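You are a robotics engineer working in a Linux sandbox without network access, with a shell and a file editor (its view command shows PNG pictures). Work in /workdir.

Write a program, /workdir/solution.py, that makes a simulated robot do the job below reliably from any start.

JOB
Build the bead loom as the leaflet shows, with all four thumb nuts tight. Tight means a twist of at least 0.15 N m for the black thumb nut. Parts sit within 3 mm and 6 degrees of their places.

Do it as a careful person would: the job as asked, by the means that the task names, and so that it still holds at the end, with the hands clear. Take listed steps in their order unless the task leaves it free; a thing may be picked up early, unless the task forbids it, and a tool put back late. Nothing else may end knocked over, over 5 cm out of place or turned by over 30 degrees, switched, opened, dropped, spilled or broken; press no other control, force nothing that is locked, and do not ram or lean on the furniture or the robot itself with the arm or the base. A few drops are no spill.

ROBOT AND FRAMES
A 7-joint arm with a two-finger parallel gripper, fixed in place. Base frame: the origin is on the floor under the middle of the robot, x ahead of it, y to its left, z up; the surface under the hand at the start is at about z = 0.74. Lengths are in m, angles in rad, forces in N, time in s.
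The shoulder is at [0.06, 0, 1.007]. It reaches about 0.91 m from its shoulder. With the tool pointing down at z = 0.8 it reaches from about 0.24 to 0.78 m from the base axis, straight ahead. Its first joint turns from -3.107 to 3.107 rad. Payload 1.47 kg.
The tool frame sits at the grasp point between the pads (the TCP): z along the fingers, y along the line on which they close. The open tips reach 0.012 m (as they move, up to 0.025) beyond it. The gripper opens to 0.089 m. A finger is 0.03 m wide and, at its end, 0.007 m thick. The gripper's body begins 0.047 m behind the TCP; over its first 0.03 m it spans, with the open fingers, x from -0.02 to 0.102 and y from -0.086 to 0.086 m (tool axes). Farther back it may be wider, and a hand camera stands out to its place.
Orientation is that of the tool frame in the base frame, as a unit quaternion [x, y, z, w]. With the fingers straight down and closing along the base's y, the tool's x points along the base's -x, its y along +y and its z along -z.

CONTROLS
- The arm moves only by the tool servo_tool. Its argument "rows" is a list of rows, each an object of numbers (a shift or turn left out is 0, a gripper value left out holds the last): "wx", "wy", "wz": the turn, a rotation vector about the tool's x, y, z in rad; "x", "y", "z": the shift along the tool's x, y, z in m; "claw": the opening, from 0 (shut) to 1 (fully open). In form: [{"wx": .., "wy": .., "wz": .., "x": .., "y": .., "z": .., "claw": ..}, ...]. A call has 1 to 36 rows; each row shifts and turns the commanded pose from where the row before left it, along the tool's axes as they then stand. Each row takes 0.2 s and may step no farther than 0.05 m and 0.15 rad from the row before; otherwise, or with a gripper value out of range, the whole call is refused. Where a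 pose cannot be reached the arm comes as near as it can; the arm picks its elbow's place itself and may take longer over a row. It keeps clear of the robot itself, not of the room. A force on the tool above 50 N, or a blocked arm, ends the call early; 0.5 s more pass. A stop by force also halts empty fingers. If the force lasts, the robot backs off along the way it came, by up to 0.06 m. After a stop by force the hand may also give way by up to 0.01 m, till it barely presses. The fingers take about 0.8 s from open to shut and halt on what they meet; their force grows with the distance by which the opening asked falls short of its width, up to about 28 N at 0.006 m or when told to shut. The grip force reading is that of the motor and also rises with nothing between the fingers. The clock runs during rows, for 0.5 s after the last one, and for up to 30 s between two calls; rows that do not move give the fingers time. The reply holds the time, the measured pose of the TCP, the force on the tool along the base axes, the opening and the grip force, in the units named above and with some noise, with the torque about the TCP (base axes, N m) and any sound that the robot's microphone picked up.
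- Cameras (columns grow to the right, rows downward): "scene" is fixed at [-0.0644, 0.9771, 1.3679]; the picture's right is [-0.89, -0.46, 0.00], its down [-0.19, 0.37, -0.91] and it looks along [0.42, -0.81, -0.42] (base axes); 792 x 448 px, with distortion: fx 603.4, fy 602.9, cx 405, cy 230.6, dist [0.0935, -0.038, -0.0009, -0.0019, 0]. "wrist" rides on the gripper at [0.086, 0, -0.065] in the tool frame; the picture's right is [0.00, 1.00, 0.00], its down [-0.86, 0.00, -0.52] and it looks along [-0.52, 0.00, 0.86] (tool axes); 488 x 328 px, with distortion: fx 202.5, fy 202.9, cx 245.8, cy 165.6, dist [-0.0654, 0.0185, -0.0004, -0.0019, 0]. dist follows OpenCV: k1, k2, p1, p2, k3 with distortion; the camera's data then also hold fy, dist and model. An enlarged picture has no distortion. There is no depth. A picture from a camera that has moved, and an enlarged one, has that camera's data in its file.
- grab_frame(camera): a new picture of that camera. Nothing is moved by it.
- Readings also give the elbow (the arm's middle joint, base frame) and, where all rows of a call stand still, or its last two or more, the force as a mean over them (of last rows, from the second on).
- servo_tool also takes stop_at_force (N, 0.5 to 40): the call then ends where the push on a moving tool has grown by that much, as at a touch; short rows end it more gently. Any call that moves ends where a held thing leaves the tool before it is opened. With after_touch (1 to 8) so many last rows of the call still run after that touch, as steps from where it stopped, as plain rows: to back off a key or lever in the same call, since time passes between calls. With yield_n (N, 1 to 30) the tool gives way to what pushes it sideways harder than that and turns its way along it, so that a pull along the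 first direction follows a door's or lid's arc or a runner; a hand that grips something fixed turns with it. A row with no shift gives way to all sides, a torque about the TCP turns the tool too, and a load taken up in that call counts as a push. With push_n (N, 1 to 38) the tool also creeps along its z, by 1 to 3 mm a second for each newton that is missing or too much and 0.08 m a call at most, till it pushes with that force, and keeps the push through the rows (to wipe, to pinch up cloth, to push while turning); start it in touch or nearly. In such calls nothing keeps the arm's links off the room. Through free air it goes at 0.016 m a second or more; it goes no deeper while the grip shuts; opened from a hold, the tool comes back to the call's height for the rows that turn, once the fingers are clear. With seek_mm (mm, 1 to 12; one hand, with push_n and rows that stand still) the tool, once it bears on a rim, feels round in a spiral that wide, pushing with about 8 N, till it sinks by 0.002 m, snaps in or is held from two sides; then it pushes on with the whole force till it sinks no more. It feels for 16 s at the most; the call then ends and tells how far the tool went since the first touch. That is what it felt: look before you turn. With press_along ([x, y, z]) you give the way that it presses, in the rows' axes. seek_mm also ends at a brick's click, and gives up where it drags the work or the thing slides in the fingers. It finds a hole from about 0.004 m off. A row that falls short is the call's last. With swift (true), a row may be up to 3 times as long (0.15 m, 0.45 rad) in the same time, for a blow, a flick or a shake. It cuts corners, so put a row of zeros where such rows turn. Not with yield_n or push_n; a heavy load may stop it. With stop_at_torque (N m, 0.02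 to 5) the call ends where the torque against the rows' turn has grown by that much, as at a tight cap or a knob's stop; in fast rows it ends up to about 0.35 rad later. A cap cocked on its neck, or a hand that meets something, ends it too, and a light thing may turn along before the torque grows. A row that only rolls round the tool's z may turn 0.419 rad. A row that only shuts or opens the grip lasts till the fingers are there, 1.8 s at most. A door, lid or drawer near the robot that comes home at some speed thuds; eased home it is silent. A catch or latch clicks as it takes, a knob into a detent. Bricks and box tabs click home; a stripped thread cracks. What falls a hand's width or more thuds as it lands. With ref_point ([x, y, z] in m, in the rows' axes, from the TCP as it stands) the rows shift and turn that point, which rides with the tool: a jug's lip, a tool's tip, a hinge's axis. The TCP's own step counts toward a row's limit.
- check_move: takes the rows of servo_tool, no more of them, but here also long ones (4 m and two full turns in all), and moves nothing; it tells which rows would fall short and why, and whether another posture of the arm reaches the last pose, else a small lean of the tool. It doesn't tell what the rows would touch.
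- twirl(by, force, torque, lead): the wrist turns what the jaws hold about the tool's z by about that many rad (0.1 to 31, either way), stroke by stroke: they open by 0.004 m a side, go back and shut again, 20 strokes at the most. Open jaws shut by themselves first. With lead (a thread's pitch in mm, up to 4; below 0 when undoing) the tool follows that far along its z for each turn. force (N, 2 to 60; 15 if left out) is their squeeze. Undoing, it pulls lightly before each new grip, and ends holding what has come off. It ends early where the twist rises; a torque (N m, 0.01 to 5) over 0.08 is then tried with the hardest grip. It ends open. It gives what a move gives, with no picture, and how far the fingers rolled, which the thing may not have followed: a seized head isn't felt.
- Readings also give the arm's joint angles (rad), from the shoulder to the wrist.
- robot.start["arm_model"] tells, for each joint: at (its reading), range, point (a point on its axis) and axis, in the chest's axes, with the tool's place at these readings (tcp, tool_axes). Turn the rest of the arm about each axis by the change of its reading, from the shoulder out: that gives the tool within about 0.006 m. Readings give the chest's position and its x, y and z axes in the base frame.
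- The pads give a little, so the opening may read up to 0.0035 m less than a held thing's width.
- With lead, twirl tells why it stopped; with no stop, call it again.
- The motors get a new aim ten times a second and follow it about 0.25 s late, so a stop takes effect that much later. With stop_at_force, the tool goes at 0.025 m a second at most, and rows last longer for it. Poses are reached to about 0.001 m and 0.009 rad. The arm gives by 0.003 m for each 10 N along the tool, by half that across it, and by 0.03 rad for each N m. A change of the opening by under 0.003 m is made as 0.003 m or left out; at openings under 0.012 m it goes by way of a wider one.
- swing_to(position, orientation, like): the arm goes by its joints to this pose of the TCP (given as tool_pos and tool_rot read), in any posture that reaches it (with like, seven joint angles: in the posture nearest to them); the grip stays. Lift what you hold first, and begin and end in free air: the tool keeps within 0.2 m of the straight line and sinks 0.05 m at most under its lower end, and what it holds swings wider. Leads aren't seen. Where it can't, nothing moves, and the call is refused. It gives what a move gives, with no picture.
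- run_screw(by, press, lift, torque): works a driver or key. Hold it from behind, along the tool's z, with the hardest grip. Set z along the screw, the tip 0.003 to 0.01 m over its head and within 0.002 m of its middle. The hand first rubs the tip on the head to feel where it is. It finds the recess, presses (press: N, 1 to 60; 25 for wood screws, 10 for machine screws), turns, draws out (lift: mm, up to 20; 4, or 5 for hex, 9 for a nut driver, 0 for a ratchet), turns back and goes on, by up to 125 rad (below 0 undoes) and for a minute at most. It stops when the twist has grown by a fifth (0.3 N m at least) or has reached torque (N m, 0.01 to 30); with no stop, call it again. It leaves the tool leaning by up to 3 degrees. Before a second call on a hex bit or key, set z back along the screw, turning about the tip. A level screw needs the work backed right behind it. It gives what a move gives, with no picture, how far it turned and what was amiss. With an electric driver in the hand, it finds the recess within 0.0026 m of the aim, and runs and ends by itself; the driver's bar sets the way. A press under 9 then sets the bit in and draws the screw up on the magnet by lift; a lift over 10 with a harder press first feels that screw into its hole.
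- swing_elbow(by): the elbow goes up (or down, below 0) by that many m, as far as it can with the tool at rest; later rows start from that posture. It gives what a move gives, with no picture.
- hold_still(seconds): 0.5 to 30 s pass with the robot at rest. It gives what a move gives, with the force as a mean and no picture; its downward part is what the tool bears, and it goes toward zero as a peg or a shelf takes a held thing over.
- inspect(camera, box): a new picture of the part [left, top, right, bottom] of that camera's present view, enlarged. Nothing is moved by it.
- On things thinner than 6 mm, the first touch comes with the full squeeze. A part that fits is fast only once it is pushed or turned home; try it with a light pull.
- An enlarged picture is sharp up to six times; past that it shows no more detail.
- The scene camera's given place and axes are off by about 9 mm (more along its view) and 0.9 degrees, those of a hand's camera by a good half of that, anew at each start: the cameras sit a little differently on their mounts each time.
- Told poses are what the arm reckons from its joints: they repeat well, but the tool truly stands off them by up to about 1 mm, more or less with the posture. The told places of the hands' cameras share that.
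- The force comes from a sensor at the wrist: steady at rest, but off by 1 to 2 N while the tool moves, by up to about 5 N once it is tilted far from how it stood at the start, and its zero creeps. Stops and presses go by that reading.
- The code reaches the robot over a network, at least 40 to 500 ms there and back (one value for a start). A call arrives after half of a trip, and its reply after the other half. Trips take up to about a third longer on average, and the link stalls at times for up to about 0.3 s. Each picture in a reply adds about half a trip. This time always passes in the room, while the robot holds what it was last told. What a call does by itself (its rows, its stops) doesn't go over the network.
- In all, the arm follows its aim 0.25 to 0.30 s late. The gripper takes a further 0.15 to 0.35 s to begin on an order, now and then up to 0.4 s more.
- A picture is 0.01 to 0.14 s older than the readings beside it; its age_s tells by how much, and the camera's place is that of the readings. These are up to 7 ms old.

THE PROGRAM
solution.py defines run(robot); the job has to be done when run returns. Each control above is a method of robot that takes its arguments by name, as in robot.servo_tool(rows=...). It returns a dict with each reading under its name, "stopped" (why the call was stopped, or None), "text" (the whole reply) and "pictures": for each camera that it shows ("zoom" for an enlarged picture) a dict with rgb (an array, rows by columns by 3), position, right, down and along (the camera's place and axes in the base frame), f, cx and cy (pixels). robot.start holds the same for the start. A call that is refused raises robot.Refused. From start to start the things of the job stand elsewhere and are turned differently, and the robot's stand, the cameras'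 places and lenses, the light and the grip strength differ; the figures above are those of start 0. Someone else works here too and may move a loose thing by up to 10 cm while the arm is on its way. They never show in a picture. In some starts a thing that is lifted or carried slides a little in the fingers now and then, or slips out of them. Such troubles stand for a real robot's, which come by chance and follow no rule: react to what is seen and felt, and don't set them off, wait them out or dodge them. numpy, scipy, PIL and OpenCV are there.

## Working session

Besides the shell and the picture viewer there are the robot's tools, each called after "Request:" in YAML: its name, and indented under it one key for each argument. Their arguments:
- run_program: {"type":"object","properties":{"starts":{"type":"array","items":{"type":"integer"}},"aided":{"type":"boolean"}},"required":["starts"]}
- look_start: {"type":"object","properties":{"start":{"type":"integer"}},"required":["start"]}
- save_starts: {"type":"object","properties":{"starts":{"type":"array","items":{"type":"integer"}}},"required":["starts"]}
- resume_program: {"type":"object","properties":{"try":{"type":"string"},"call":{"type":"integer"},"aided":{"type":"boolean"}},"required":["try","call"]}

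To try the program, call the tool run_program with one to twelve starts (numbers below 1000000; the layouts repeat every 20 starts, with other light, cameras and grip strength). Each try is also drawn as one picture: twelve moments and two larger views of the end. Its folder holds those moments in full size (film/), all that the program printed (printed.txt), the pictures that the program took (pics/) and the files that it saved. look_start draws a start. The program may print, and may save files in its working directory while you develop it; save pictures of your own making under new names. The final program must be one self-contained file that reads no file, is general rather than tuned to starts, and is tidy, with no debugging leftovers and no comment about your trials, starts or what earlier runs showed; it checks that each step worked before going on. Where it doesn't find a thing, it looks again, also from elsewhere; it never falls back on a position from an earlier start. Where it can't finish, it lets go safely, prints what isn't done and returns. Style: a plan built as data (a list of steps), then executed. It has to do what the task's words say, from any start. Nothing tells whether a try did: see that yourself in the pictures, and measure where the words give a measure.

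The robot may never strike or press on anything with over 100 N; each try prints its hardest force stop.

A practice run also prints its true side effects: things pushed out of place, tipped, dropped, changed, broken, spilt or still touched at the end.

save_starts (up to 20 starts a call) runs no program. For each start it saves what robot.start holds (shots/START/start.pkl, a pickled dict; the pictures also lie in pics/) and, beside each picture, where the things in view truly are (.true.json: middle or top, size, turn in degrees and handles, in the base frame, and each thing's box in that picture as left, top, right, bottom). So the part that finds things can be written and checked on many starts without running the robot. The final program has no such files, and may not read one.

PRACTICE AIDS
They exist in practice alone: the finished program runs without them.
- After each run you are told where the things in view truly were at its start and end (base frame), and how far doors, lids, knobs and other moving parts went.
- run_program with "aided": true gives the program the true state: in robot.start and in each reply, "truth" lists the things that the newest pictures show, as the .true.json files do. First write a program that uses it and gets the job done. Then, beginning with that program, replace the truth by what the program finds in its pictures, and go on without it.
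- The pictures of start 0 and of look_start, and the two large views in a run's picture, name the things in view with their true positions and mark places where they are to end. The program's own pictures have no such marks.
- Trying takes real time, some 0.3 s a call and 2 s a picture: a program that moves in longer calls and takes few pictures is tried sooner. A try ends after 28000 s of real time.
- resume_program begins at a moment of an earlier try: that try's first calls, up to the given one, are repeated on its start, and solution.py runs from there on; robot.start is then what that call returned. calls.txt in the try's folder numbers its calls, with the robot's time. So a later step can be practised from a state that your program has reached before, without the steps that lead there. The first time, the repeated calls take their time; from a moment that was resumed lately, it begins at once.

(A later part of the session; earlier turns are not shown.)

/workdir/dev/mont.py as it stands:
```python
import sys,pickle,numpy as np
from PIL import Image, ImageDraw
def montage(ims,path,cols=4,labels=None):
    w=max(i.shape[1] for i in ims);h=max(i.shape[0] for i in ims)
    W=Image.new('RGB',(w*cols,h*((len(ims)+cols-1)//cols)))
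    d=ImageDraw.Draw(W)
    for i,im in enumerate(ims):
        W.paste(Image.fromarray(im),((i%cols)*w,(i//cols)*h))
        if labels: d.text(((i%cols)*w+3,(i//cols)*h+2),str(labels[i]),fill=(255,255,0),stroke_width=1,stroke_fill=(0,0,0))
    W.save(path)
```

Request:
run_program:
  starts: [185,186,187,188,189,190,191,192,193,194,195,196]

```text
start 185: the program ran to its end; ended at 1373 s after 422 calls; force stops 0; side effects: none; picture: runs/026_start185/film.png
truly, at the start (base frame, m): loom bed middle [0.548, 0.283, 0.773], turned -58.0 degrees; loom post middle [0.43, 0.47, 0.762], turned 71.0 degrees; loom post middle [0.278, 0.462, 0.767], turned 135.0 degrees; warp roller middle [0.279, 0.548, 0.755], turned -135.0 degrees; red warp comb middle [0.338, 0.585, 0.776], turned 45.0 degrees; reel pin middle [0.398, 0.525, 0.774], turned -45.0 degrees; red thread reel middle [0.286, 0.395, 0.76], turned 127.0 degrees; loom post middle [0.648, 0.049, 0.767], turned 42.0 degrees; loom post middle [0.732, -0.016, 0.767], turned 141.0 degrees; warp roller middle [0.724, 0.07, 0.755], turned -129.0 degrees; red warp comb middle [0.778, 0.114, 0.776], turned 51.0 degrees; reel pin middle [0.845, 0.061, 0.774], turned -39.0 degrees; white thread reel middle [0.801, 0.006, 0.76], turned -39.0 degrees; black thumb nut middle [0.223, 0.487, 0.753], turned 0.0 degrees; black thumb nut middle [0.237, 0.421, 0.753], turned -45.0 degrees; black thumb nut middle [0.641, -0.017, 0.753], turned -39.0 degrees
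truly, at the end (base frame, m): loom bed middle [0.544, 0.279, 0.773], turned -60.0 degrees; loom post middle [0.439, 0.381, 0.774], turned 120.0 degrees; loom post middle [0.508, 0.421, 0.774], turned 120.0 degrees; warp roller middle [0.477, 0.395, 0.785], turned 120.0 degrees; red warp comb middle [0.497, 0.362, 0.777], turned -60.0 degrees; reel pin middle [0.57, 0.334, 0.773], turned -70.0 degrees; red thread reel middle [0.57, 0.334, 0.773], turned 54.0 degrees; loom post middle [0.581, 0.137, 0.774], turned -60.0 degrees; loom post middle [0.65, 0.177, 0.774], turned -60.0 degrees; warp roller middle [0.611, 0.164, 0.785], turned -60.0 degrees; red warp comb middle [0.592, 0.198, 0.777], turned 120.0 degrees; reel pin middle [0.605, 0.274, 0.773], turned -75.0 degrees; white thread reel middle [0.605, 0.274, 0.773], turned -8.0 degrees; black thumb nut middle [0.505, 0.427, 0.805], turned -42.0 degrees; black thumb nut middle [0.435, 0.387, 0.805], turned -85.0 degrees; black thumb nut middle [0.584, 0.131, 0.805], turned -58.0 degrees
The loom is built.

start 186: the program ran to its end; ended at 1448 s after 434 calls; force stops 0; side effects: none; picture: runs/026_start186/film.png
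truly, at the start (base frame, m): loom bed middle [0.385, 0.304, 0.773], turned 96.0 degrees; loom post middle [0.12, 0.55, 0.767], turned -48.0 degrees; loom post middle [0.167, 0.498, 0.767], turned 132.0 degrees; warp roller middle [0.173, 0.583, 0.755], turned -138.0 degrees; red warp comb middle [0.234, 0.618, 0.776], turned 42.0 degrees; reel pin middle [0.291, 0.554, 0.774], turned -48.0 degrees; red thread reel middle [0.238, 0.508, 0.76], turned -48.0 degrees; loom post middle [0.562, 0.098, 0.767], turned 134.0 degrees; loom post middle [0.612, 0.039, 0.767], turned 122.0 degrees; warp roller middle [0.632, 0.122, 0.755], turned -148.0 degrees; red warp comb middle [0.699, 0.146, 0.776], turned 32.0 degrees; reel pin middle [0.744, 0.074, 0.774], turned -58.0 degrees; white thread reel middle [0.664, 0.039, 0.76], turned -40.0 degrees; black thumb nut middle [0.077, 0.512, 0.753], turned -48.0 degrees; black thumb nut middle [0.124, 0.459, 0.753], turned -48.0 degrees; black thumb nut middle [0.535, 0.041, 0.753], turned 13.0 degrees
truly, at the end (base frame, m): loom bed middle [0.386, 0.296, 0.773], turned 95.0 degrees; loom post middle [0.334, 0.433, 0.774], turned 96.0 degrees; loom post middle [0.413, 0.44, 0.774], turned 95.0 degrees; warp roller middle [0.375, 0.43, 0.785], turned 95.0 degrees; red warp comb middle [0.377, 0.391, 0.777], turned -85.0 degrees; reel pin middle [0.34, 0.257, 0.773], turned -71.0 degrees; red thread reel middle [0.34, 0.257, 0.773], turned -103.0 degrees; loom post middle [0.439, 0.16, 0.774], turned -85.0 degrees; loom post middle [0.359, 0.152, 0.774], turned -85.0 degrees; warp roller middle [0.399, 0.163, 0.785], turned -84.0 degrees; red warp comb middle [0.394, 0.201, 0.777], turned 95.0 degrees; reel pin middle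 [0.333, 0.327, 0.773], turned -5.0 degrees; white thread reel middle [0.333, 0.328, 0.773], turned 10.0 degrees; black thumb nut middle [0.333, 0.44, 0.805], turned -47.0 degrees; black thumb nut middle [0.413, 0.447, 0.805], turned -45.0 degrees; black thumb nut middle [0.439, 0.152, 0.805], turned 33.0 degrees
The loom is built.

start 187: the program ran to its end; ended at 1435 s after 410 calls; force stops 0; side effects: none; picture: runs/026_start187/film.png
truly, at the start (base frame, m): loom bed middle [0.475, 0.21, 0.773], turned -145.0 degrees; loom post middle [0.215, 0.462, 0.767], turned 56.0 degrees; loom post middle [0.243, 0.426, 0.767], turned 135.0 degrees; warp roller middle [0.244, 0.512, 0.755], turned -135.0 degrees; red warp comb middle [0.303, 0.55, 0.776], turned 45.0 degrees; reel pin middle [0.363, 0.49, 0.774], turned -45.0 degrees; red thread reel middle [0.387, 0.41, 0.755], turned 133.0 degrees; loom post middle [0.569, 0.054, 0.762], turned -138.0 degrees; loom post middle [0.768, -0.02, 0.767], turned -124.0 degrees; warp roller middle [0.689, 0.037, 0.755], turned -136.0 degrees; red warp comb middle [0.748, 0.075, 0.776], turned 44.0 degrees; reel pin middle [0.808, 0.014, 0.774], turned -46.0 degrees; white thread reel middle [0.694, -0.116, 0.76], turned 33.0 degrees; black thumb nut middle [0.16, 0.472, 0.753], turned -47.0 degrees; black thumb nut middle [0.202, 0.385, 0.753], turned -45.0 degrees; black thumb nut middle [0.596, -0.039, 0.753], turned -46.0 degrees
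truly, at the end (base frame, m): loom bed middle [0.476, 0.209, 0.773], turned -144.0 degrees; loom post middle [0.385, 0.094, 0.774], turned -145.0 degrees; loom post middle [0.339, 0.159, 0.774], turned -144.0 degrees; warp roller middle [0.368, 0.131, 0.785], turned 36.0 degrees; red warp comb middle [0.4, 0.153, 0.777], turned -144.0 degrees; reel pin middle [0.477, 0.148, 0.773], turned -81.0 degrees; red thread reel middle [0.534, 0.189, 0.773], turned 109.0 degrees; loom post middle [0.568, 0.324, 0.774], turned 36.0 degrees; loom post middle [0.614, 0.259, 0.774], turned 36.0 degrees; warp roller middle [0.586, 0.287, 0.785], turned -144.0 degrees; red warp comb middle [0.554, 0.264, 0.777], turned 36.0 degrees; reel pin middle [0.534, 0.188, 0.773], turned -17.0 degrees; white thread reel middle [0.478, 0.148, 0.773], turned 87.0 degrees; black thumb nut middle [0.379, 0.09, 0.805], turned -147.0 degrees; black thumb nut middle [0.333, 0.155, 0.805], turned -104.0 degrees; black thumb nut middle [0.573, 0.327, 0.805], turned -28.0 degrees
The loom is built.

start 188: the program ran to its end; ended at 1346 s after 399 calls; force stops 0; side effects: none; picture: runs/026_start188/film.png
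truly, at the start (base frame, m): loom bed middle [0.498, 0.255, 0.773], turned -118.0 degrees; loom post middle [0.182, 0.541, 0.767], turned -84.0 degrees; loom post middle [0.233, 0.513, 0.767], turned 132.0 degrees; warp roller middle [0.238, 0.599, 0.755], turned -138.0 degrees; red warp comb middle [0.298, 0.634, 0.776], turned 42.0 degrees; reel pin middle [0.356, 0.572, 0.774], turned -48.0 degrees; red thread reel middle [0.363, 0.374, 0.755], turned 143.0 degrees; loom post middle [0.671, 0.213, 0.762], turned -131.0 degrees; loom post middle [0.605, 0.027, 0.767], turned -59.0 degrees; warp roller middle [0.693, 0.108, 0.755], turned -137.0 degrees; red warp comb middle [0.753, 0.144, 0.776], turned 43.0 degrees; reel pin middle [0.811, 0.082, 0.774], turned -47.0 degrees; white thread reel middle [0.789, 0.045, 0.76], turned -134.0 degrees; black thumb nut middle [0.419, 0.504, 0.748], turned -168.0 degrees; black thumb nut middle [0.19, 0.474, 0.753], turned -48.0 degrees; black thumb nut middle [0.699, -0.053, 0.753], turned 55.0 degrees
truly, at the end (base frame, m): loom bed middle [0.495, 0.246, 0.773], turned -118.0 degrees; loom post middle [0.463, 0.103, 0.774], turned -118.0 degrees; loom post middle [0.393, 0.14, 0.774], turned -118.0 degrees; warp roller middle [0.432, 0.128, 0.785], turned 62.0 degrees; red warp comb middle [0.451, 0.162, 0.777], turned -118.0 degrees; reel pin middle [0.522, 0.192, 0.773], turned -89.0 degrees; red thread reel middle [0.556, 0.254, 0.773], turned 130.0 degrees; loom post middle [0.526, 0.39, 0.774], turned 62.0 degrees; loom post middle [0.597, 0.352, 0.774], turned 61.0 degrees; warp roller middle [0.559, 0.364, 0.785], turned -118.0 degrees; red warp comb middle [0.54, 0.33, 0.777], turned 62.0 degrees;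 reel pin middle [0.556, 0.253, 0.773], turned 2.0 degrees; white thread reel middle [0.522, 0.192, 0.773], turned -116.0 degrees; black thumb nut middle [0.529, 0.396, 0.805], turned 178.0 degrees; black thumb nut middle [0.461, 0.097, 0.805], turned -73.0 degrees; black thumb nut middle [0.39, 0.134, 0.805], turned 144.0 degrees
The loom is built.

start 189: the program ran to its end; ended at 1402 s after 392 calls; force stops 0; side effects: none; picture: runs/026_start189/film.png
truly, at the start (base frame, m): loom bed middle [0.452, 0.39, 0.773], turned -45.0 degrees; loom post middle [0.172, 0.639, 0.767], turned -139.0 degrees; loom post middle [0.243, 0.568, 0.767], turned 135.0 degrees; warp roller middle [0.244, 0.654, 0.755], turned -135.0 degrees; red warp comb middle [0.303, 0.692, 0.776], turned 45.0 degrees; reel pin middle [0.363, 0.631, 0.774], turned -45.0 degrees; red thread reel middle [0.299, 0.576, 0.76], turned 148.0 degrees; loom post middle [0.574, 0.202, 0.762], turned 167.0 degrees; loom post middle [0.692, 0.018, 0.767], turned 163.0 degrees; warp roller middle [0.704, 0.176, 0.755], turned -136.0 degrees; red warp comb middle [0.764, 0.212, 0.776], turned 44.0 degrees; reel pin middle [0.823, 0.151, 0.774], turned -46.0 degrees; white thread reel middle [0.744, 0.058, 0.76], turned -78.0 degrees; black thumb nut middle [0.152, 0.576, 0.753], turned -45.0 degrees; black thumb nut middle [0.237, 0.486, 0.753], turned 128.0 degrees; black thumb nut middle [0.491, 0.194, 0.748], turned 5.0 degrees
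truly, at the end (base frame, m): loom bed middle [0.45, 0.388, 0.773], turned -44.0 degrees; loom post middle [0.377, 0.515, 0.774], turned 136.0 degrees; loom post middle [0.321, 0.458, 0.774], turned 136.0 degrees; warp roller middle [0.355, 0.482, 0.785], turned 136.0 degrees; red warp comb middle [0.382, 0.455, 0.777], turned -44.0 degrees; reel pin middle [0.459, 0.448, 0.773], turned -59.0 degrees; red thread reel middle [0.459, 0.448, 0.773], turned 114.0 degrees; loom post middle [0.523, 0.261, 0.774], turned -44.0 degrees; loom post middle [0.579, 0.318, 0.774], turned -44.0 degrees; warp roller middle [0.546, 0.295, 0.785], turned -44.0 degrees; red warp comb middle [0.518, 0.322, 0.777], turned 135.0 degrees; reel pin middle [0.509, 0.399, 0.774], turned 4.0 degrees; white thread reel middle [0.509, 0.399, 0.773], turned 23.0 degrees; black thumb nut middle [0.372, 0.52, 0.805], turned 109.0 degrees; black thumb nut middle [0.316, 0.463, 0.805], turned 67.0 degrees; black thumb nut middle [0.528, 0.256, 0.805], turned -9.0 degrees
The loom is built.

start 190: the program ran to its end; ended at 1430 s after 433 calls; force stops 0; side effects: none; picture: runs/026_start190/film.png
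truly, at the start (base frame, m): loom bed middle [0.504, -0.107, 0.773], turned 96.0 degrees; loom post middle [0.429, 0.259, 0.767], turned 92.0 degrees; loom post middle [0.418, 0.17, 0.767], turned 91.0 degrees; warp roller middle [0.478, 0.231, 0.755], turned -179.0 degrees; red warp comb middle [0.547, 0.217, 0.776], turned 1.0 degrees; reel pin middle [0.548, 0.132, 0.774], turned -89.0 degrees; red thread reel middle [0.484, 0.109, 0.76], turned 120.0 degrees; loom post middle [0.425, -0.399, 0.767], turned -97.0 degrees; loom post middle [0.364, -0.282, 0.762], turned -23.0 degrees; warp roller middle [0.484, -0.417, 0.755], turned 173.0 degrees; red warp comb middle [0.551, -0.44, 0.776], turned -7.0 degrees; reel pin middle [0.54, -0.524, 0.774], turned -97.0 degrees; white thread reel middle [0.42, -0.461, 0.76], turned -5.0 degrees; black thumb nut middle [0.38, 0.266, 0.753], turned 133.0 degrees; black thumb nut middle [0.375, 0.19, 0.753], turned 164.0 degrees; black thumb nut middle [0.354, -0.361, 0.753], turned -65.0 degrees
truly, at the end (base frame, m): loom bed middle [0.5, -0.108, 0.773], turned 96.0 degrees; loom post middle [0.445, 0.028, 0.774], turned 96.0 degrees; loom post middle [0.524, 0.037, 0.774], turned 96.0 degrees; warp roller middle [0.486, 0.025, 0.785], turned 96.0 degrees; red warp comb middle [0.489, -0.013, 0.777], turned -84.0 degrees; reel pin middle [0.454, -0.148, 0.773], turned -129.0 degrees; red thread reel middle [0.455, -0.148, 0.773], turned 87.0 degrees; loom post middle [0.476, -0.253, 0.774], turned -84.0 degrees; loom post middle [0.555, -0.244, 0.774], turned -84.0 degrees; warp roller middle [0.515, -0.241, 0.785], turned -84.0 degrees; red warp comb middle [0.51, -0.203, 0.777], turned 96.0 degrees; reel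 pin middle [0.447, -0.078, 0.773], turned -49.0 degrees; white thread reel middle [0.447, -0.079, 0.773], turned 30.0 degrees; black thumb nut middle [0.444, 0.035, 0.805], turned 28.0 degrees; black thumb nut middle [0.524, 0.043, 0.805], turned 123.0 degrees; black thumb nut middle [0.556, -0.251, 0.805], turned -59.0 degrees
The loom is built.

start 191: the program ran to its end; ended at 1331 s after 387 calls; force stops 0; side effects: none; picture: runs/026_start191/film.png
truly, at the start (base frame, m): loom bed middle [0.494, -0.113, 0.773], turned -91.0 degrees; loom post middle [0.363, 0.159, 0.767], turned 177.0 degrees; loom post middle [0.526, 0.203, 0.767], turned 94.0 degrees; warp roller middle [0.486, 0.256, 0.755], turned 178.0 degrees; red warp comb middle [0.554, 0.239, 0.776], turned -2.0 degrees; reel pin middle [0.551, 0.154, 0.774], turned -92.0 degrees; red thread reel middle [0.376, -0.002, 0.755], turned -44.0 degrees; loom post middle [0.39, -0.417, 0.767], turned 124.0 degrees; loom post middle [0.349, -0.266, 0.762], turned 169.0 degrees; warp roller middle [0.485, -0.415, 0.755], turned -175.0 degrees; red warp comb middle [0.555, -0.424, 0.776], turned 5.0 degrees; reel pin middle [0.562, -0.509, 0.774], turned -85.0 degrees; white thread reel middle [0.438, -0.507, 0.76], turned 85.0 degrees; black thumb nut middle [0.367, 0.27, 0.753], turned -92.0 degrees; black thumb nut middle [0.365, 0.2, 0.753], turned -92.0 degrees; black thumb nut middle [0.343, -0.317, 0.748], turned -148.0 degrees
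truly, at the end (base frame, m): loom bed middle [0.494, -0.112, 0.773], turned -91.0 degrees; loom post middle [0.457, 0.031, 0.774], turned 89.0 degrees; loom post middle [0.537, 0.028, 0.774], turned 88.0 degrees; warp roller middle [0.497, 0.022, 0.785], turned 88.0 degrees; red warp comb middle [0.496, -0.017, 0.777], turned -91.0 degrees; reel pin middle [0.544, -0.078, 0.773], turned -118.0 degrees; red thread reel middle [0.544, -0.079, 0.773], turned -61.0 degrees; loom post middle [0.53, -0.254, 0.774], turned -91.0 degrees; loom post middle [0.451, -0.252, 0.774], turned -91.0 degrees; warp roller middle [0.49, -0.246, 0.785], turned -91.0 degrees; red warp comb middle [0.492, -0.206, 0.777], turned 89.0 degrees; reel pin middle [0.543, -0.147, 0.773], turned -61.0 degrees; white thread reel middle [0.542, -0.146, 0.773], turned 131.0 degrees; black thumb nut middle [0.537, 0.035, 0.805], turned -154.0 degrees; black thumb nut middle [0.457, 0.037, 0.805], turned -166.0 degrees; black thumb nut middle [0.45, -0.259, 0.805], turned -153.0 degrees
The loom is built.

start 192: the program ran to its end; ended at 1333 s after 403 calls; force stops 0; side effects: none; picture: runs/026_start192/film.png
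truly, at the start (base frame, m): loom bed middle [0.497, 0.321, 0.773], turned -43.0 degrees; loom post middle [0.177, 0.552, 0.767], turned -111.0 degrees; loom post middle [0.289, 0.37, 0.762], turned 0.0 degrees; warp roller middle [0.244, 0.583, 0.755], turned -135.0 degrees; red warp comb middle [0.303, 0.621, 0.776], turned 45.0 degrees; reel pin middle [0.363, 0.561, 0.774], turned -45.0 degrees; red thread reel middle [0.278, 0.445, 0.76], turned -164.0 degrees; loom post middle [0.656, 0.198, 0.762], turned -135.0 degrees; loom post middle [0.701, -0.031, 0.767], turned -67.0 degrees; warp roller middle [0.696, 0.111, 0.755], turned -139.0 degrees; red warp comb middle [0.758, 0.144, 0.776], turned 41.0 degrees; reel pin middle [0.813, 0.08, 0.774], turned -49.0 degrees; white thread reel middle [0.738, 0.024, 0.76], turned 65.0 degrees; black thumb nut middle [0.238, 0.518, 0.753], turned 173.0 degrees; black thumb nut middle [0.202, 0.456, 0.753], turned -45.0 degrees; black thumb nut middle [0.537, 0.088, 0.748], turned -142.0 degrees
truly, at the end (base frame, m): loom bed middle [0.497, 0.319, 0.773], turned -45.0 degrees; loom post middle [0.425, 0.447, 0.774], turned 135.0 degrees; loom post middle [0.369, 0.39, 0.774], turned 135.0 degrees; warp roller middle [0.403, 0.414, 0.785], turned 135.0 degrees; red warp comb middle [0.43, 0.387, 0.777], turned -45.0 degrees; reel pin middle [0.508, 0.38, 0.773], turned -60.0 degrees; red thread reel middle [0.507, 0.379, 0.773], turned -179.0 degrees; loom post middle [0.569, 0.192, 0.774], turned -45.0 degrees; loom post middle [0.625, 0.249, 0.774], turned -45.0 degrees; warp roller middle [0.591, 0.225, 0.785], turned -45.0 degrees; red warp comb middle [0.565, 0.253, 0.777], turned 136.0 degrees; reel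 pin middle [0.558, 0.33, 0.773], turned -31.0 degrees; white thread reel middle [0.557, 0.33, 0.773], turned 97.0 degrees; black thumb nut middle [0.42, 0.452, 0.805], turned 129.0 degrees; black thumb nut middle [0.364, 0.395, 0.805], turned -92.0 degrees; black thumb nut middle [0.574, 0.187, 0.805], turned -101.0 degrees
The loom is built.

start 193: the program ran to its end; ended at 1334 s after 401 calls; force stops 0; side effects: none; picture: runs/026_start193/film.png
truly, at the start (base frame, m): loom bed middle [0.555, 0.381, 0.773], turned -37.0 degrees; loom post middle [0.326, 0.405, 0.762], turned -64.0 degrees; loom post middle [0.275, 0.544, 0.767], turned 135.0 degrees; warp roller middle [0.275, 0.63, 0.755], turned -135.0 degrees; red warp comb middle [0.334, 0.668, 0.776], turned 45.0 degrees; reel pin middle [0.394, 0.608, 0.774], turned -45.0 degrees; red thread reel middle [0.311, 0.504, 0.76], turned 18.0 degrees; loom post middle [0.662, 0.084, 0.767], turned -175.0 degrees; loom post middle [0.693, 0.047, 0.767], turned -11.0 degrees; warp roller middle [0.722, 0.16, 0.755], turned -135.0 degrees; red warp comb middle [0.782, 0.197, 0.776], turned 45.0 degrees; reel pin middle [0.841, 0.137, 0.774], turned -45.0 degrees; white thread reel middle [0.81, 0.074, 0.76], turned 139.0 degrees; black thumb nut middle [0.184, 0.552, 0.753], turned -45.0 degrees; black thumb nut middle [0.234, 0.502, 0.753], turned -45.0 degrees; black thumb nut middle [0.548, 0.147, 0.748], turned -134.0 degrees
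truly, at the end (base frame, m): loom bed middle [0.552, 0.38, 0.773], turned -39.0 degrees; loom post middle [0.417, 0.437, 0.774], turned 141.0 degrees; loom post middle [0.467, 0.5, 0.774], turned 141.0 degrees; warp roller middle [0.448, 0.463, 0.785], turned 141.0 degrees; red warp comb middle [0.478, 0.44, 0.777], turned -38.0 degrees; reel pin middle [0.556, 0.441, 0.773], turned -68.0 degrees; red thread reel middle [0.556, 0.441, 0.773], turned 14.0 degrees; loom post middle [0.638, 0.261, 0.774], turned -39.0 degrees; loom post middle [0.688, 0.324, 0.774], turned -38.0 degrees; warp roller middle [0.657, 0.297, 0.785], turned -39.0 degrees; red warp comb middle [0.627, 0.321, 0.777], turned 141.0 degrees; reel pin middle [0.611, 0.397, 0.773], turned 36.0 degrees; white thread reel middle [0.611, 0.397, 0.773], turned 176.0 degrees; black thumb nut middle [0.462, 0.504, 0.805], turned -87.0 degrees; black thumb nut middle [0.412, 0.441, 0.805], turned -55.0 degrees; black thumb nut middle [0.643, 0.257, 0.805], turned -147.0 degrees
The loom is built.

start 194: the program ran to its end; ended at 1277 s after 384 calls; force stops 0; side effects: none; picture: runs/026_start194/film.png
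truly, at the start (base frame, m): loom bed middle [0.36, 0.332, 0.773], turned -87.0 degrees; loom post middle [0.094, 0.6, 0.767], turned 129.0 degrees; loom post middle [0.201, 0.606, 0.767], turned -42.0 degrees; warp roller middle [0.145, 0.607, 0.755], turned -131.0 degrees; red warp comb middle [0.202, 0.649, 0.776], turned 49.0 degrees; reel pin middle [0.266, 0.593, 0.774], turned -41.0 degrees; red thread reel middle [0.22, 0.54, 0.76], turned -41.0 degrees; loom post middle [0.531, 0.114, 0.767], turned -51.0 degrees; loom post middle [0.638, 0.052, 0.767], turned -135.0 degrees; warp roller middle [0.585, 0.145, 0.755], turned -141.0 degrees; red warp comb middle [0.647, 0.177, 0.776], turned 39.0 degrees; reel pin middle [0.701, 0.112, 0.774], turned -51.0 degrees; white thread reel middle [0.68, 0.077, 0.76], turned 139.0 degrees; black thumb nut middle [0.059, 0.523, 0.753], turned -41.0 degrees; black thumb nut middle [0.117, 0.546, 0.753], turned -55.0 degrees; black thumb nut middle [0.57, -0.024, 0.753], turned 35.0 degrees
truly, at the end (base frame, m): loom bed middle [0.359, 0.33, 0.773], turned -86.0 degrees; loom post middle [0.389, 0.474, 0.774], turned 94.0 degrees; loom post middle [0.309, 0.469, 0.774], turned 94.0 degrees; warp roller middle [0.35, 0.465, 0.785], turned 94.0 degrees; red warp comb middle [0.353, 0.425, 0.777], turned -86.0 degrees; reel pin middle [0.406, 0.368, 0.773], turned -63.0 degrees; red thread reel middle [0.405, 0.368, 0.773], turned -64.0 degrees; loom post middle [0.328, 0.187, 0.774], turned -86.0 degrees; loom post middle [0.408, 0.193, 0.774], turned -86.0 degrees; warp roller middle [0.366, 0.197, 0.785], turned -86.0 degrees; red warp comb middle [0.365, 0.236, 0.777], turned 94.0 degrees; reel pin middle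 [0.411, 0.298, 0.773], turned -46.0 degrees; white thread reel middle [0.411, 0.298, 0.773], turned 146.0 degrees; black thumb nut middle [0.389, 0.481, 0.805], turned -56.0 degrees; black thumb nut middle [0.309, 0.476, 0.805], turned -71.0 degrees; black thumb nut middle [0.408, 0.185, 0.805], turned 108.0 degrees
The loom is built.

start 195: the program ran to its end; ended at 1462 s after 451 calls; force stops 0; side effects: none; picture: runs/026_start195/film.png
truly, at the start (base frame, m): loom bed middle [0.461, -0.022, 0.773], turned -95.0 degrees; loom post middle [0.421, 0.331, 0.767], turned 114.0 degrees; loom post middle [0.426, 0.271, 0.767], turned 86.0 degrees; warp roller middle [0.492, 0.326, 0.755], turned 176.0 degrees; red warp comb middle [0.559, 0.306, 0.776], turned -4.0 degrees; reel pin middle [0.553, 0.221, 0.774], turned -94.0 degrees; red thread reel middle [0.51, 0.23, 0.76], turned -115.0 degrees; loom post middle [0.422, -0.281, 0.767], turned 166.0 degrees; loom post middle [0.406, -0.406, 0.767], turned -141.0 degrees; warp roller middle [0.475, -0.302, 0.755], turned -180.0 degrees; red warp comb middle [0.544, -0.317, 0.776], turned 0.0 degrees; reel pin middle [0.544, -0.402, 0.774], turned -90.0 degrees; white thread reel middle [0.346, -0.411, 0.76], turned 99.0 degrees; black thumb nut middle [0.373, 0.344, 0.753], turned -94.0 degrees; black thumb nut middle [0.368, 0.275, 0.753], turned -94.0 degrees; black thumb nut middle [0.346, -0.265, 0.753], turned -58.0 degrees
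truly, at the end (base frame, m): loom bed middle [0.458, -0.023, 0.773], turned -93.0 degrees; loom post middle [0.507, 0.116, 0.774], turned 86.0 degrees; loom post middle [0.427, 0.121, 0.774], turned 87.0 degrees; warp roller middle [0.468, 0.111, 0.785], turned 86.0 degrees; red warp comb middle [0.465, 0.072, 0.777], turned -93.0 degrees; reel pin middle [0.51, 0.01, 0.773], turned -125.0 degrees; red thread reel middle [0.511, 0.009, 0.773], turned -117.0 degrees; loom post middle [0.41, -0.161, 0.774], turned -93.0 degrees; loom post middle [0.49, -0.165, 0.774], turned -94.0 degrees; warp roller middle [0.451, -0.156, 0.785], turned -94.0 degrees; red warp comb middle [0.453, -0.118, 0.777], turned 87.0 degrees; reel pin middle [0.506, -0.061, 0.773], turned -48.0 degrees; white thread reel middle [0.506, -0.061, 0.773], turned 109.0 degrees; black thumb nut middle [0.507, 0.123, 0.805], turned -136.0 degrees; black thumb nut middle [0.427, 0.128, 0.805], turned -97.0 degrees; black thumb nut middle [0.409, -0.168, 0.805], turned -3.0 degrees
The loom is built.

start 196: the program ran to its end; ended at 1413 s after 402 calls; force stops 0; side effects: none; picture: runs/026_start196/film.png
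truly, at the start (base frame, m): loom bed middle [0.511, -0.176, 0.773], turned -99.0 degrees; loom post middle [0.37, 0.004, 0.762], turned 155.0 degrees; loom post middle [0.533, 0.029, 0.762], turned 170.0 degrees; warp roller middle [0.477, 0.202, 0.755], turned 179.0 degrees; red warp comb middle [0.546, 0.186, 0.776], turned -1.0 degrees; reel pin middle [0.545, 0.101, 0.774], turned -91.0 degrees; red thread reel middle [0.475, 0.102, 0.76], turned -91.0 degrees; loom post middle [0.418, -0.44, 0.767], turned -91.0 degrees; loom post middle [0.488, -0.565, 0.767], turned 169.0 degrees; warp roller middle [0.48, -0.451, 0.755], turned 179.0 degrees; red warp comb middle [0.548, -0.468, 0.776], turned -1.0 degrees; reel pin middle [0.546, -0.553, 0.774], turned -91.0 degrees; white thread reel middle [0.436, -0.573, 0.76], turned 125.0 degrees; black thumb nut middle [0.38, 0.211, 0.753], turned 165.0 degrees; black thumb nut middle [0.371, 0.155, 0.753], turned -81.0 degrees; black thumb nut middle [0.372, -0.492, 0.753], turned -70.0 degrees
truly, at the end (base frame, m): loom bed middle [0.511, -0.176, 0.773], turned -99.0 degrees; loom post middle [0.572, -0.043, 0.774], turned 81.0 degrees; loom post middle [0.493, -0.03, 0.774], turned 81.0 degrees; warp roller middle [0.53, -0.044, 0.785], turned 81.0 degrees; red warp comb middle [0.526, -0.082, 0.777], turned -99.0 degrees; reel pin middle [0.566, -0.149, 0.773], turned -114.0 degrees; red thread reel middle [0.565, -0.148, 0.773], turned -99.0 degrees; loom post middle [0.45, -0.309, 0.774], turned -99.0 degrees; loom post middle [0.529, -0.321, 0.774], turned -99.0 degrees; warp roller middle [0.49, -0.308, 0.785], turned -99.0 degrees; red warp comb middle [0.496, -0.27, 0.777], turned 81.0 degrees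; reel pin middle [0.554, -0.218, 0.773], turned -49.0 degrees; white thread reel middle [0.554, -0.218, 0.773], turned 161.0 degrees; black thumb nut middle [0.573, -0.036, 0.805], turned 106.0 degrees; black thumb nut middle [0.494, -0.023, 0.805], turned -134.0 degrees; black thumb nut middle [0.448, -0.316, 0.805], turned -39.0 degrees
The loom is built.
```

```bash
cd /workdir && md5sum solution.py dev/final_v8.py && ls runs | tail -30 && cat dev/endm.py
```

```text
af2c0331b2ce26b85bc9d9c0eaa1bcbe  solution.py
af2c0331b2ce26b85bc9d9c0eaa1bcbe  dev/final_v8.py
024_start154
024_start165
024_start17
024_start170
024_start3
024_start6
025_start170
025_start174
025_start175
025_start176
025_start177
025_start178
025_start179
025_start180
025_start181
025_start182
025_start183
025_start184
026_start185
026_start186
026_start187
026_start188
026_start189
026_start190
026_start191
026_start192
026_start193
026_start194
026_start195
026_start196
import sys,glob,cv2
sys.path.insert(0,'/workdir/dev')
from mont import montage
D=sorted(glob.glob(f'/workdir/runs/{sys.argv[1]}_start*'));ims=[];L=[]
import json,numpy as np
for d in D:
    F=sorted(glob.glob(d+'/pics/*_zoom.png'),key=lambda f:int(f.split('/')[-1].split('_')[0]))
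    fs=[json.load(open(f[:-4]+'.json'))['f'] for f in F]
    # the last run of five wide views = the review
    wide=[abs(f-fs[5])<2 for f in fs];runs=[i for i in range(len(F)-4) if all(wide[i:i+5])]
    i=runs[-1]
    while i-1 in runs: i-=1
    ims.append(cv2.imread(F[i+int(sys.argv[2])])[...,::-1].copy());L.append(d.split('start')[1])
montage(ims,'/workdir/pics/c.png',4,labels=L)
```

```bash
cd /workdir && python dev/endm.py 026 2; ls -la pics/c.png; for d in runs/026_*; do echo == $d; ls $d; cat $d/printed.txt | tail -5; wc -l $d/calls.txt; done
```

```text
-rw-r--r-- 1 agent agent 2766464 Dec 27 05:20 pics/c.png
== runs/026_start185
calls.txt
film
film.png
pics
printed.txt
solution.py
The loom is built.
422 runs/026_start185/calls.txt
== runs/026_start186
calls.txt
film
film.png
pics
printed.txt
solution.py
The loom is built.
434 runs/026_start186/calls.txt
== runs/026_start187
calls.txt
film
film.png
pics
printed.txt
solution.py
The loom is built.
410 runs/026_start187/calls.txt
== runs/026_start188
calls.txt
film
film.png
pics
printed.txt
solution.py
The loom is built.
399 runs/026_start188/calls.txt
== runs/026_start189
calls.txt
film
film.png
pics
printed.txt
solution.py
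The loom is built.
392 runs/026_start189/calls.txt
== runs/026_start190
calls.txt
film
film.png
pics
printed.txt
solution.py
The loom is built.
433 runs/026_start190/calls.txt
== runs/026_start191
calls.txt
film
film.png
pics
printed.txt
solution.py
The loom is built.
387 runs/026_start191/calls.txt
== runs/026_start192
calls.txt
film
film.png
pics
printed.txt
solution.py
The loom is built.
403 runs/026_start192/calls.txt
== runs/026_start193
calls.txt
film
film.png
pics
printed.txt
solution.py
The loom is built.
401 runs/026_start193/calls.txt
== runs/026_start194
calls.txt
film
film.png
pics
printed.txt
solution.py
The loom is built.
384 runs/026_start194/calls.txt
== runs/026_start195
calls.txt
film
film.png
pics
printed.txt
solution.py
The loom is built.
451 runs/026_start195/calls.txt
== runs/026_start196
calls.txt
film
film.png
pics
printed.txt
solution.py
The loom is built.
402 runs/026_start196/calls.txt
```

View /workdir/pics/c.png

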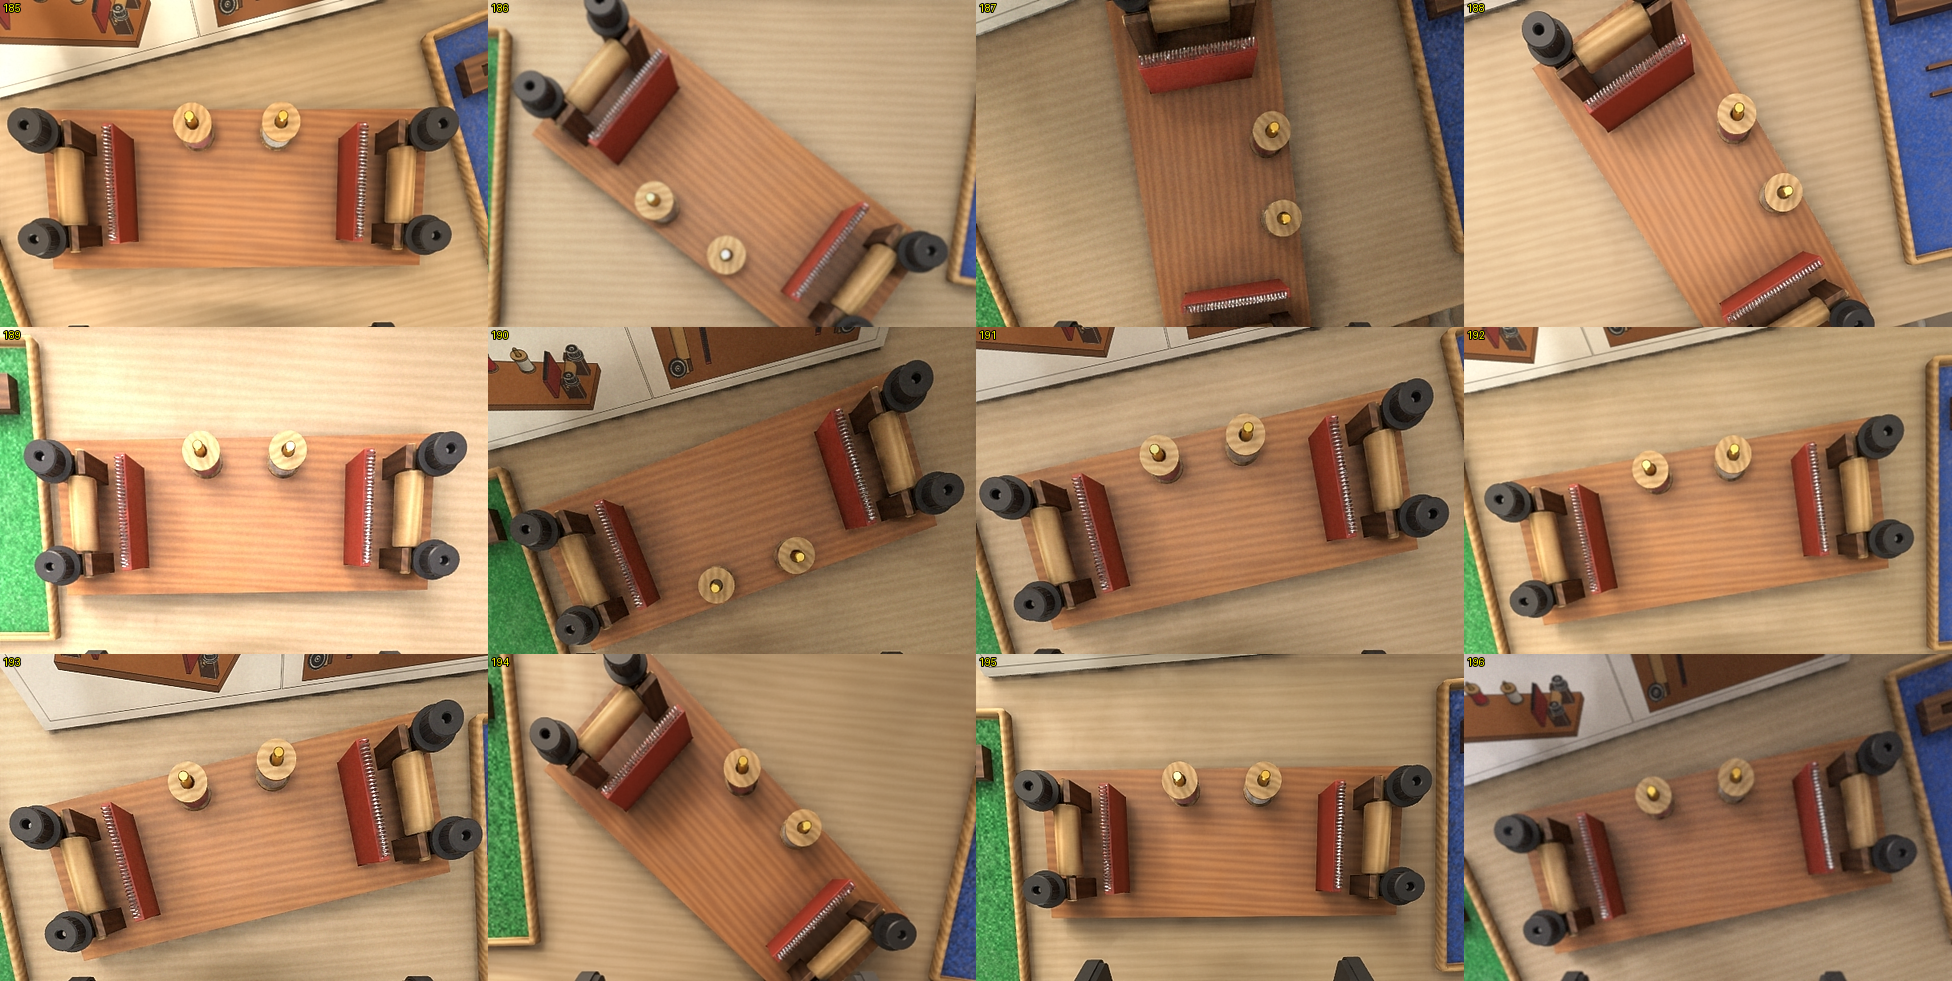

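```bash
cd /workdir && head -c 2500 runs/026_start185/calls.txt; echo; echo ...; for d in runs/026_*; do echo $d $(awk '{print $0}' $d/calls.txt | grep -o -E "twirl|swing_to|servo_tool|inspect|grab_frame|hold_still|check_move" | sort | uniq -c | tr '\n' ' '); done; grep -il "left" runs/026_*/calls.txt; wc -l solution.py
```

```text
1 0.1 s inspect
2 8.2 s servo_tool
3 11.0 s swing_to
4 12.8 s servo_tool
5 12.9 s inspect
6 14.7 s servo_tool
7 14.8 s inspect
8 16.3 s servo_tool
9 16.3 s inspect
10 43.5 s servo_tool
11 44.6 s swing_to
12 44.7 s inspect
13 46.3 s servo_tool
14 46.4 s inspect
15 48.4 s servo_tool
16 48.5 s inspect
17 52.4 s servo_tool
18 53.5 s swing_to
19 53.6 s inspect
20 55.7 s servo_tool
21 55.8 s inspect
22 60.6 s servo_tool
23 60.7 s inspect
24 65.6 s servo_tool
25 66.8 s swing_to
26 66.9 s inspect
27 68.9 s servo_tool
28 69.0 s inspect
29 72.9 s servo_tool
30 73.0 s inspect
31 75.0 s servo_tool
32 76.2 s swing_to
33 76.3 s inspect
34 77.7 s servo_tool
35 77.8 s inspect
36 106.0 s servo_tool
37 106.1 s inspect
38 110.4 s servo_tool
39 111.6 s swing_to
40 111.7 s inspect
41 115.7 s servo_tool
42 115.8 s inspect
43 117.0 s servo_tool
44 119.8 s servo_tool
45 121.2 s servo_tool
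46 123.4 s servo_tool
47 125.8 s servo_tool
48 125.9 s inspect
49 127.1 s servo_tool
50 127.2 s inspect
51 128.3 s servo_tool
52 129.5 s servo_tool
53 135.2 s servo_tool
54 136.3 s servo_tool
55 138.2 s servo_tool
56 138.2 s inspect
57 141.3 s servo_tool
58 141.4 s inspect
59 143.4 s servo_tool
60 143.4 s inspect
61 144.7 s servo_tool
62 147.9 s servo_tool
63 149.6 s servo_tool
64 151.8 s servo_tool
65 155.0 s servo_tool
66 155.1 s inspect
67 156.4 s servo_tool
68 156.4 s inspect
69 157.5 s servo_tool
70 158.5 s servo_tool
71 163.4 s servo_tool
72 165.7 s servo_tool
73 166.9 s servo_tool
74 168.7 s servo_tool
75 168.8 s inspect
76 171.8 s servo_tool
77 171.9 s inspect
78 175.3 s servo_tool
79 175.4 s inspect
80 176.6 s servo_tool
81 179.6 s servo_tool
82 180.8 s servo_tool
83 183.0 s servo_tool
84 186.8 s servo_tool
85 186.8 s inspect
86 188.1 s servo_tool
87 188.2 s inspect
88 189.3 s servo_tool
89 190.3 s servo_tool
90 196.0 s servo_tool
91 197.7 s servo_tool
92 199.5 s servo_tool
93 199.6 s inspect
94 202.7 s servo_tool
95 203.0 s inspect
96 206.6 s servo_tool
97 206.7 s inspect
98 207.9 s servo_tool
99 211.1 s servo_tool
100 212.3 s servo_tool
101 214.5 s servo_tool
102 219.3 s servo_tool
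103 219.4 s inspect
104 220.7 s servo_tool
105 220.8 s inspect
106 221.9 s servo_tool
107 222.9 s servo_tool
108 228.0 s servo_tool
109 229.8 s servo_tool
110 243.2 s servo_tool
111 244.6 s servo_tool
112 246.2 s servo_tool
113 248.0 s servo_tool
114 248.1 s inspect
115 251.2 s servo_tool
116 251.3 s inspect
117 255.0 s servo_tool
118 256.4 s swing_to
119 256.4 s inspect
120 257.7 s servo_tool
121 260.9 s s
...
runs/026_start185 113 inspect 280 servo_tool 18 swing_to 11 twirl
runs/026_start186 118 inspect 279 servo_tool 27 swing_to 10 twirl
runs/026_start187 109 inspect 271 servo_tool 18 swing_to 12 twirl
runs/026_start188 108 inspect 267 servo_tool 15 swing_to 9 twirl
runs/026_start189 102 inspect 261 servo_tool 18 swing_to 11 twirl
runs/026_start190 120 inspect 278 servo_tool 25 swing_to 10 twirl
runs/026_start191 102 inspect 248 servo_tool 26 swing_to 11 twirl
runs/026_start192 108 inspect 264 servo_tool 20 swing_to 11 twirl
runs/026_start193 109 inspect 263 servo_tool 19 swing_to 10 twirl
runs/026_start194 102 inspect 255 servo_tool 17 swing_to 10 twirl
runs/026_start195 123 inspect 290 servo_tool 26 swing_to 12 twirl
runs/026_start196 110 inspect 263 servo_tool 18 swing_to 11 twirl
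2047 solution.py
```

```bash
cd /workdir && ls src && grep -n "def \|^class " solution.py | sed -n 1,200p
```

```text
a_geometry.py
b_shapes.py
b_things.py
b_vision.py
c_arm.py
d_plan.py
e_scene.py
f_work.py
g_job.py
17:def pose(at=(0, 0, 0), turn=(0, 0, 0)):
25:def flat(x, y, z, yaw=0.0):
29:def inv(T):
33:def apply(T, points):
37:def shifted(T, by):
41:def rotvec(T):
45:def wrap(angle):
49:def unit(v):
53:def norm(v):
57:def turn_between(a, b):
63:def grid(radius, step):
71:def spaced(low, high, spacing):
76:def circle(radius, spacing):
82:class Shape:
90:    def __init__(self, blocks=(), rods=(), coils=(), holes=(), slots=(), spacing=2.5):
98:    def gap(self, points):
109:    def hides(self, points, eye, margin=-0.15 * MM):
127:    def box_edges(self, box, axes):
136:    def ring_edge(self, x, y, z, radius):
141:    def edges(self):
153:    def outline(self, eye):
168:    def skin(self):
182:    def corners(self):
186:    def middle(self):
190:    def radius(self):
194:    def core(self):
201:def tip_reach(opening):
211:def hand_shape(opening, whole=True):
225:class View:
228:    def __init__(self, picture, mount=np.eye(4), cast=0.0, screens=()):
238:    def eye(self):
242:    def hue(self):
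247:    def tint(self, kind):
254:    def edginess(self):
263:    def covered(self, things, floor):
272:    def project(self, points):
277:    def pixels(self, points):
282:    def frames(self, pixels):
285:    def shows(self, points, others=(), margin=-MM):
293:    def hues_at(self, points, others=()):
296:    def outline(self, shape, T):
303:    def match(self, shape, T, reach, others):
322:    def ripple(self, shape, T):
331:    def gradients(self, points, normals):
338:def fit(shape, T, views, spread, others=(), reaches=(10, 6, 4, 3, 2), pivot=None, calibrate=False):
374:def refit(kind, T, views, spread, others, twins, bias=0.0):
376:    def merit(found):
383:def best_fit(shape, guesses, views, spread, others=(), pivot=None, enough=0.8):
393:class Clues:
399:    def __init__(self, view, kind, covers=(), grounds=()):
417:    def heat(self, points):
425:    def signs(self, T, shifts, turns):
442:def likeness(clues, T, shifts=np.zeros((1, 3)), turns=None):
448:def hot_spots(clues, points, count):
459:def scan(clues, stances, spot, step):
469:def settle(clues, T):
491:class Kind:
514:    def steady_rests(self):
517:    def resting(self, turn):
522:    def rest_of(self, T):
527:    def levelled(self, T):
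533:    def landings(self, rest, spot):
539:    def stances(self, step, rest=0):
546:def at_mm(x, y, z, yaw=0.0):
550:def from_above(height, yaw=0.0, y=0):
554:def end_to_end(length):
559:def with_flip(turns, height):
612:class Step:
630:class Thing:
638:    def shape(self):
642:    def middle(self):
646:    def skin(self):
650:def corner_first(aside, short, height, tilt=0.075):
683:class Arm:
686:    def __init__(self, robot):
694:    def read(self, reply):
700:    def forward(self, joints):
711:    def posture(self, T, twist=0.0):
728:    def bearing(self, points):
731:    def roll(self, T):
735:    def polar(self, T, roll_near=0.0):
742:    def from_polar(self, values):
747:    def arc(self, a, b):
753:    def follow(self, path, step=0.048, opening=None, trust=0.25, **options):
777:    def row(step, opening):
783:    def grip(self, opening):
786:    def drag(self, shift):
793:    def seek(self):
800:    def screw(self, torque):
806:    def swing(self, T, joints):
813:    def square_up(self):
821:    def tangled(self):
838:def clearance(hand, T, things, most=8 * MM):
850:def safe_height(things):
855:def lifted(T, points, height):
861:class Grip:
869:    def skin(self):
874:def grips(kind):
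893:class Stand:
901:class Move:
907:    def cost(self):
912:class Tug:
919:def toe(T):
925:def cheapest(moves):
929:class Planner:
932:    def __init__(self, arm):
936:    def reachable(self, T, spare=6 * MM):
941:    def strains(self, choices, poses, spare=0.0):
958:    def stand(self, grip, poses, strains, things, margins, bound):
979:    def transfer(self, part, ends, things):
998:    def restage(self, part, rests, spots, things):
1006:    def clear_away(self, part, scene):
1011:    def detour(self, part, rests, spots, seat, things):
1026:    def advance(self, part, seat, scene):
1047:    def touches(self, part, way):
1060:    def tug(self, part, scene):
1062:        def sunk(points):
1065:        def hindrance(shift):
1091:    def turning_pose(self, T, leaflet):
1093:        def cost(tool):
1100:    def viewpoint(self, target, things, roll, slant, distance=0.29, load=()):
1113:    def route(self, end, hand, points, things):
1142:def best_of(scored):
1146:def best_scan(kind, stances, spots, views, step):
1151:def turned(T, angles):
1156:def nearest_views(views, point, count):
1161:def nearest_clues(clues, point, count):
1166:def redness(reel, views, others):
1172:def misfit(part, seat):
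1181:class Scene:
1184:    def __init__(self):
1189:    def things(self, *apart_from):
1192:    def around(self, point, *apart_from):
1195:    def loose(self, kind=None):
1198:    def fitted(self):
1201:    def open_steps(self):
1204:    def lacking(self):
1209:    def forget(self, part):
1212:    def reopen(self, step):
1215:    def seat(self, step):
1218:    def move(self, fixture, T):
1224:    def on_floor(self, point):
1234:    def floored(self, kind, T):
1238:    def rests_level(self, part):
1243:    def in_berth(self, part):
1247:    def strays(self):
1252:    def frame(self):
1259:    def area(self, spacing, beyond=0.0):
1266:    def free_spots(self, part):
1285:    def spot(self, kind, stances, spots, views, step=0.01):
1290:    def spot_bed(self, views, spots=WITHIN_REACH):
1295:    def sketch(self, views):
1304:    def refine(self, thing, views, steps):
1313:    def calibrate(self, views):
1342:    def place_tray(self, tray, views):
1344:        def felt(T):
1354:    def track(self, fixture, views, near, touched=True):
1364:    def track_round(self, views, point, touched=True):
1371:    def relocate(self, fixture, views):
1385:    def relocate_all(self, views):
1395:    def clues(self, kind, views, *apart_from):
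1400:    def examine(self, clues, T, spread, bias=0.0, part=None):
1413:    def follow_part(self, part, views):
1430:    def drop_missing(self, views, area):
1437:    def adopt(self, found, least):
1445:    def floors(self, spot):
1450:    def find_laid_out(self, views):
1468:    def guesses(self, clues, spot):
1481:    def niches(self, kind):
1487:    def suspects(self, kind, views, area):
1499:    def identify(self, suspect, views):
1518:class Mishap(Exception):
1521:    def __init__(self, what, near=None):
1526:class Unfinished(Exception):
1530:class Worker:
1533:    def __init__(self, robot):
1540:    def obstacles(self):
1543:    def bulk(self, opening=0.0):
1548:    def check_load(self, stopped=None):
1558:    def go(self, path, **options):
1565:    def rise(self):
1571:    def travel(self, T, opening=None):
1584:    def go_home(self):
1591:    def lower(self, T, slow_at=(), force=4.0):
1601:    def snap(self, points=None, zoom=1.55):
1614:    def overview(self):
1618:    def fly_over(self, reach, height, spread):
1627:    def look_at(self, target, roll, slant, radius=None):
1635:    def look_round(self, target, angles=SEARCH_VIEWS, radius=None):
1638:    def bed_stops(self):
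1643:    def find_bed(self):
1647:    def tour(self, roll=0.0, slant=0.15):
1657:    def survey(self):
1674:    def tell_reels_apart(self):
1680:    def sweeps(self, near):
1688:    def check_suspects(self, kind, views, area, checked):
1701:    def search(self, wanted, near=None):
1714:    def find_anew(self, part):
1732:class Job(Worker):
1735:    def __init__(self, robot):
```

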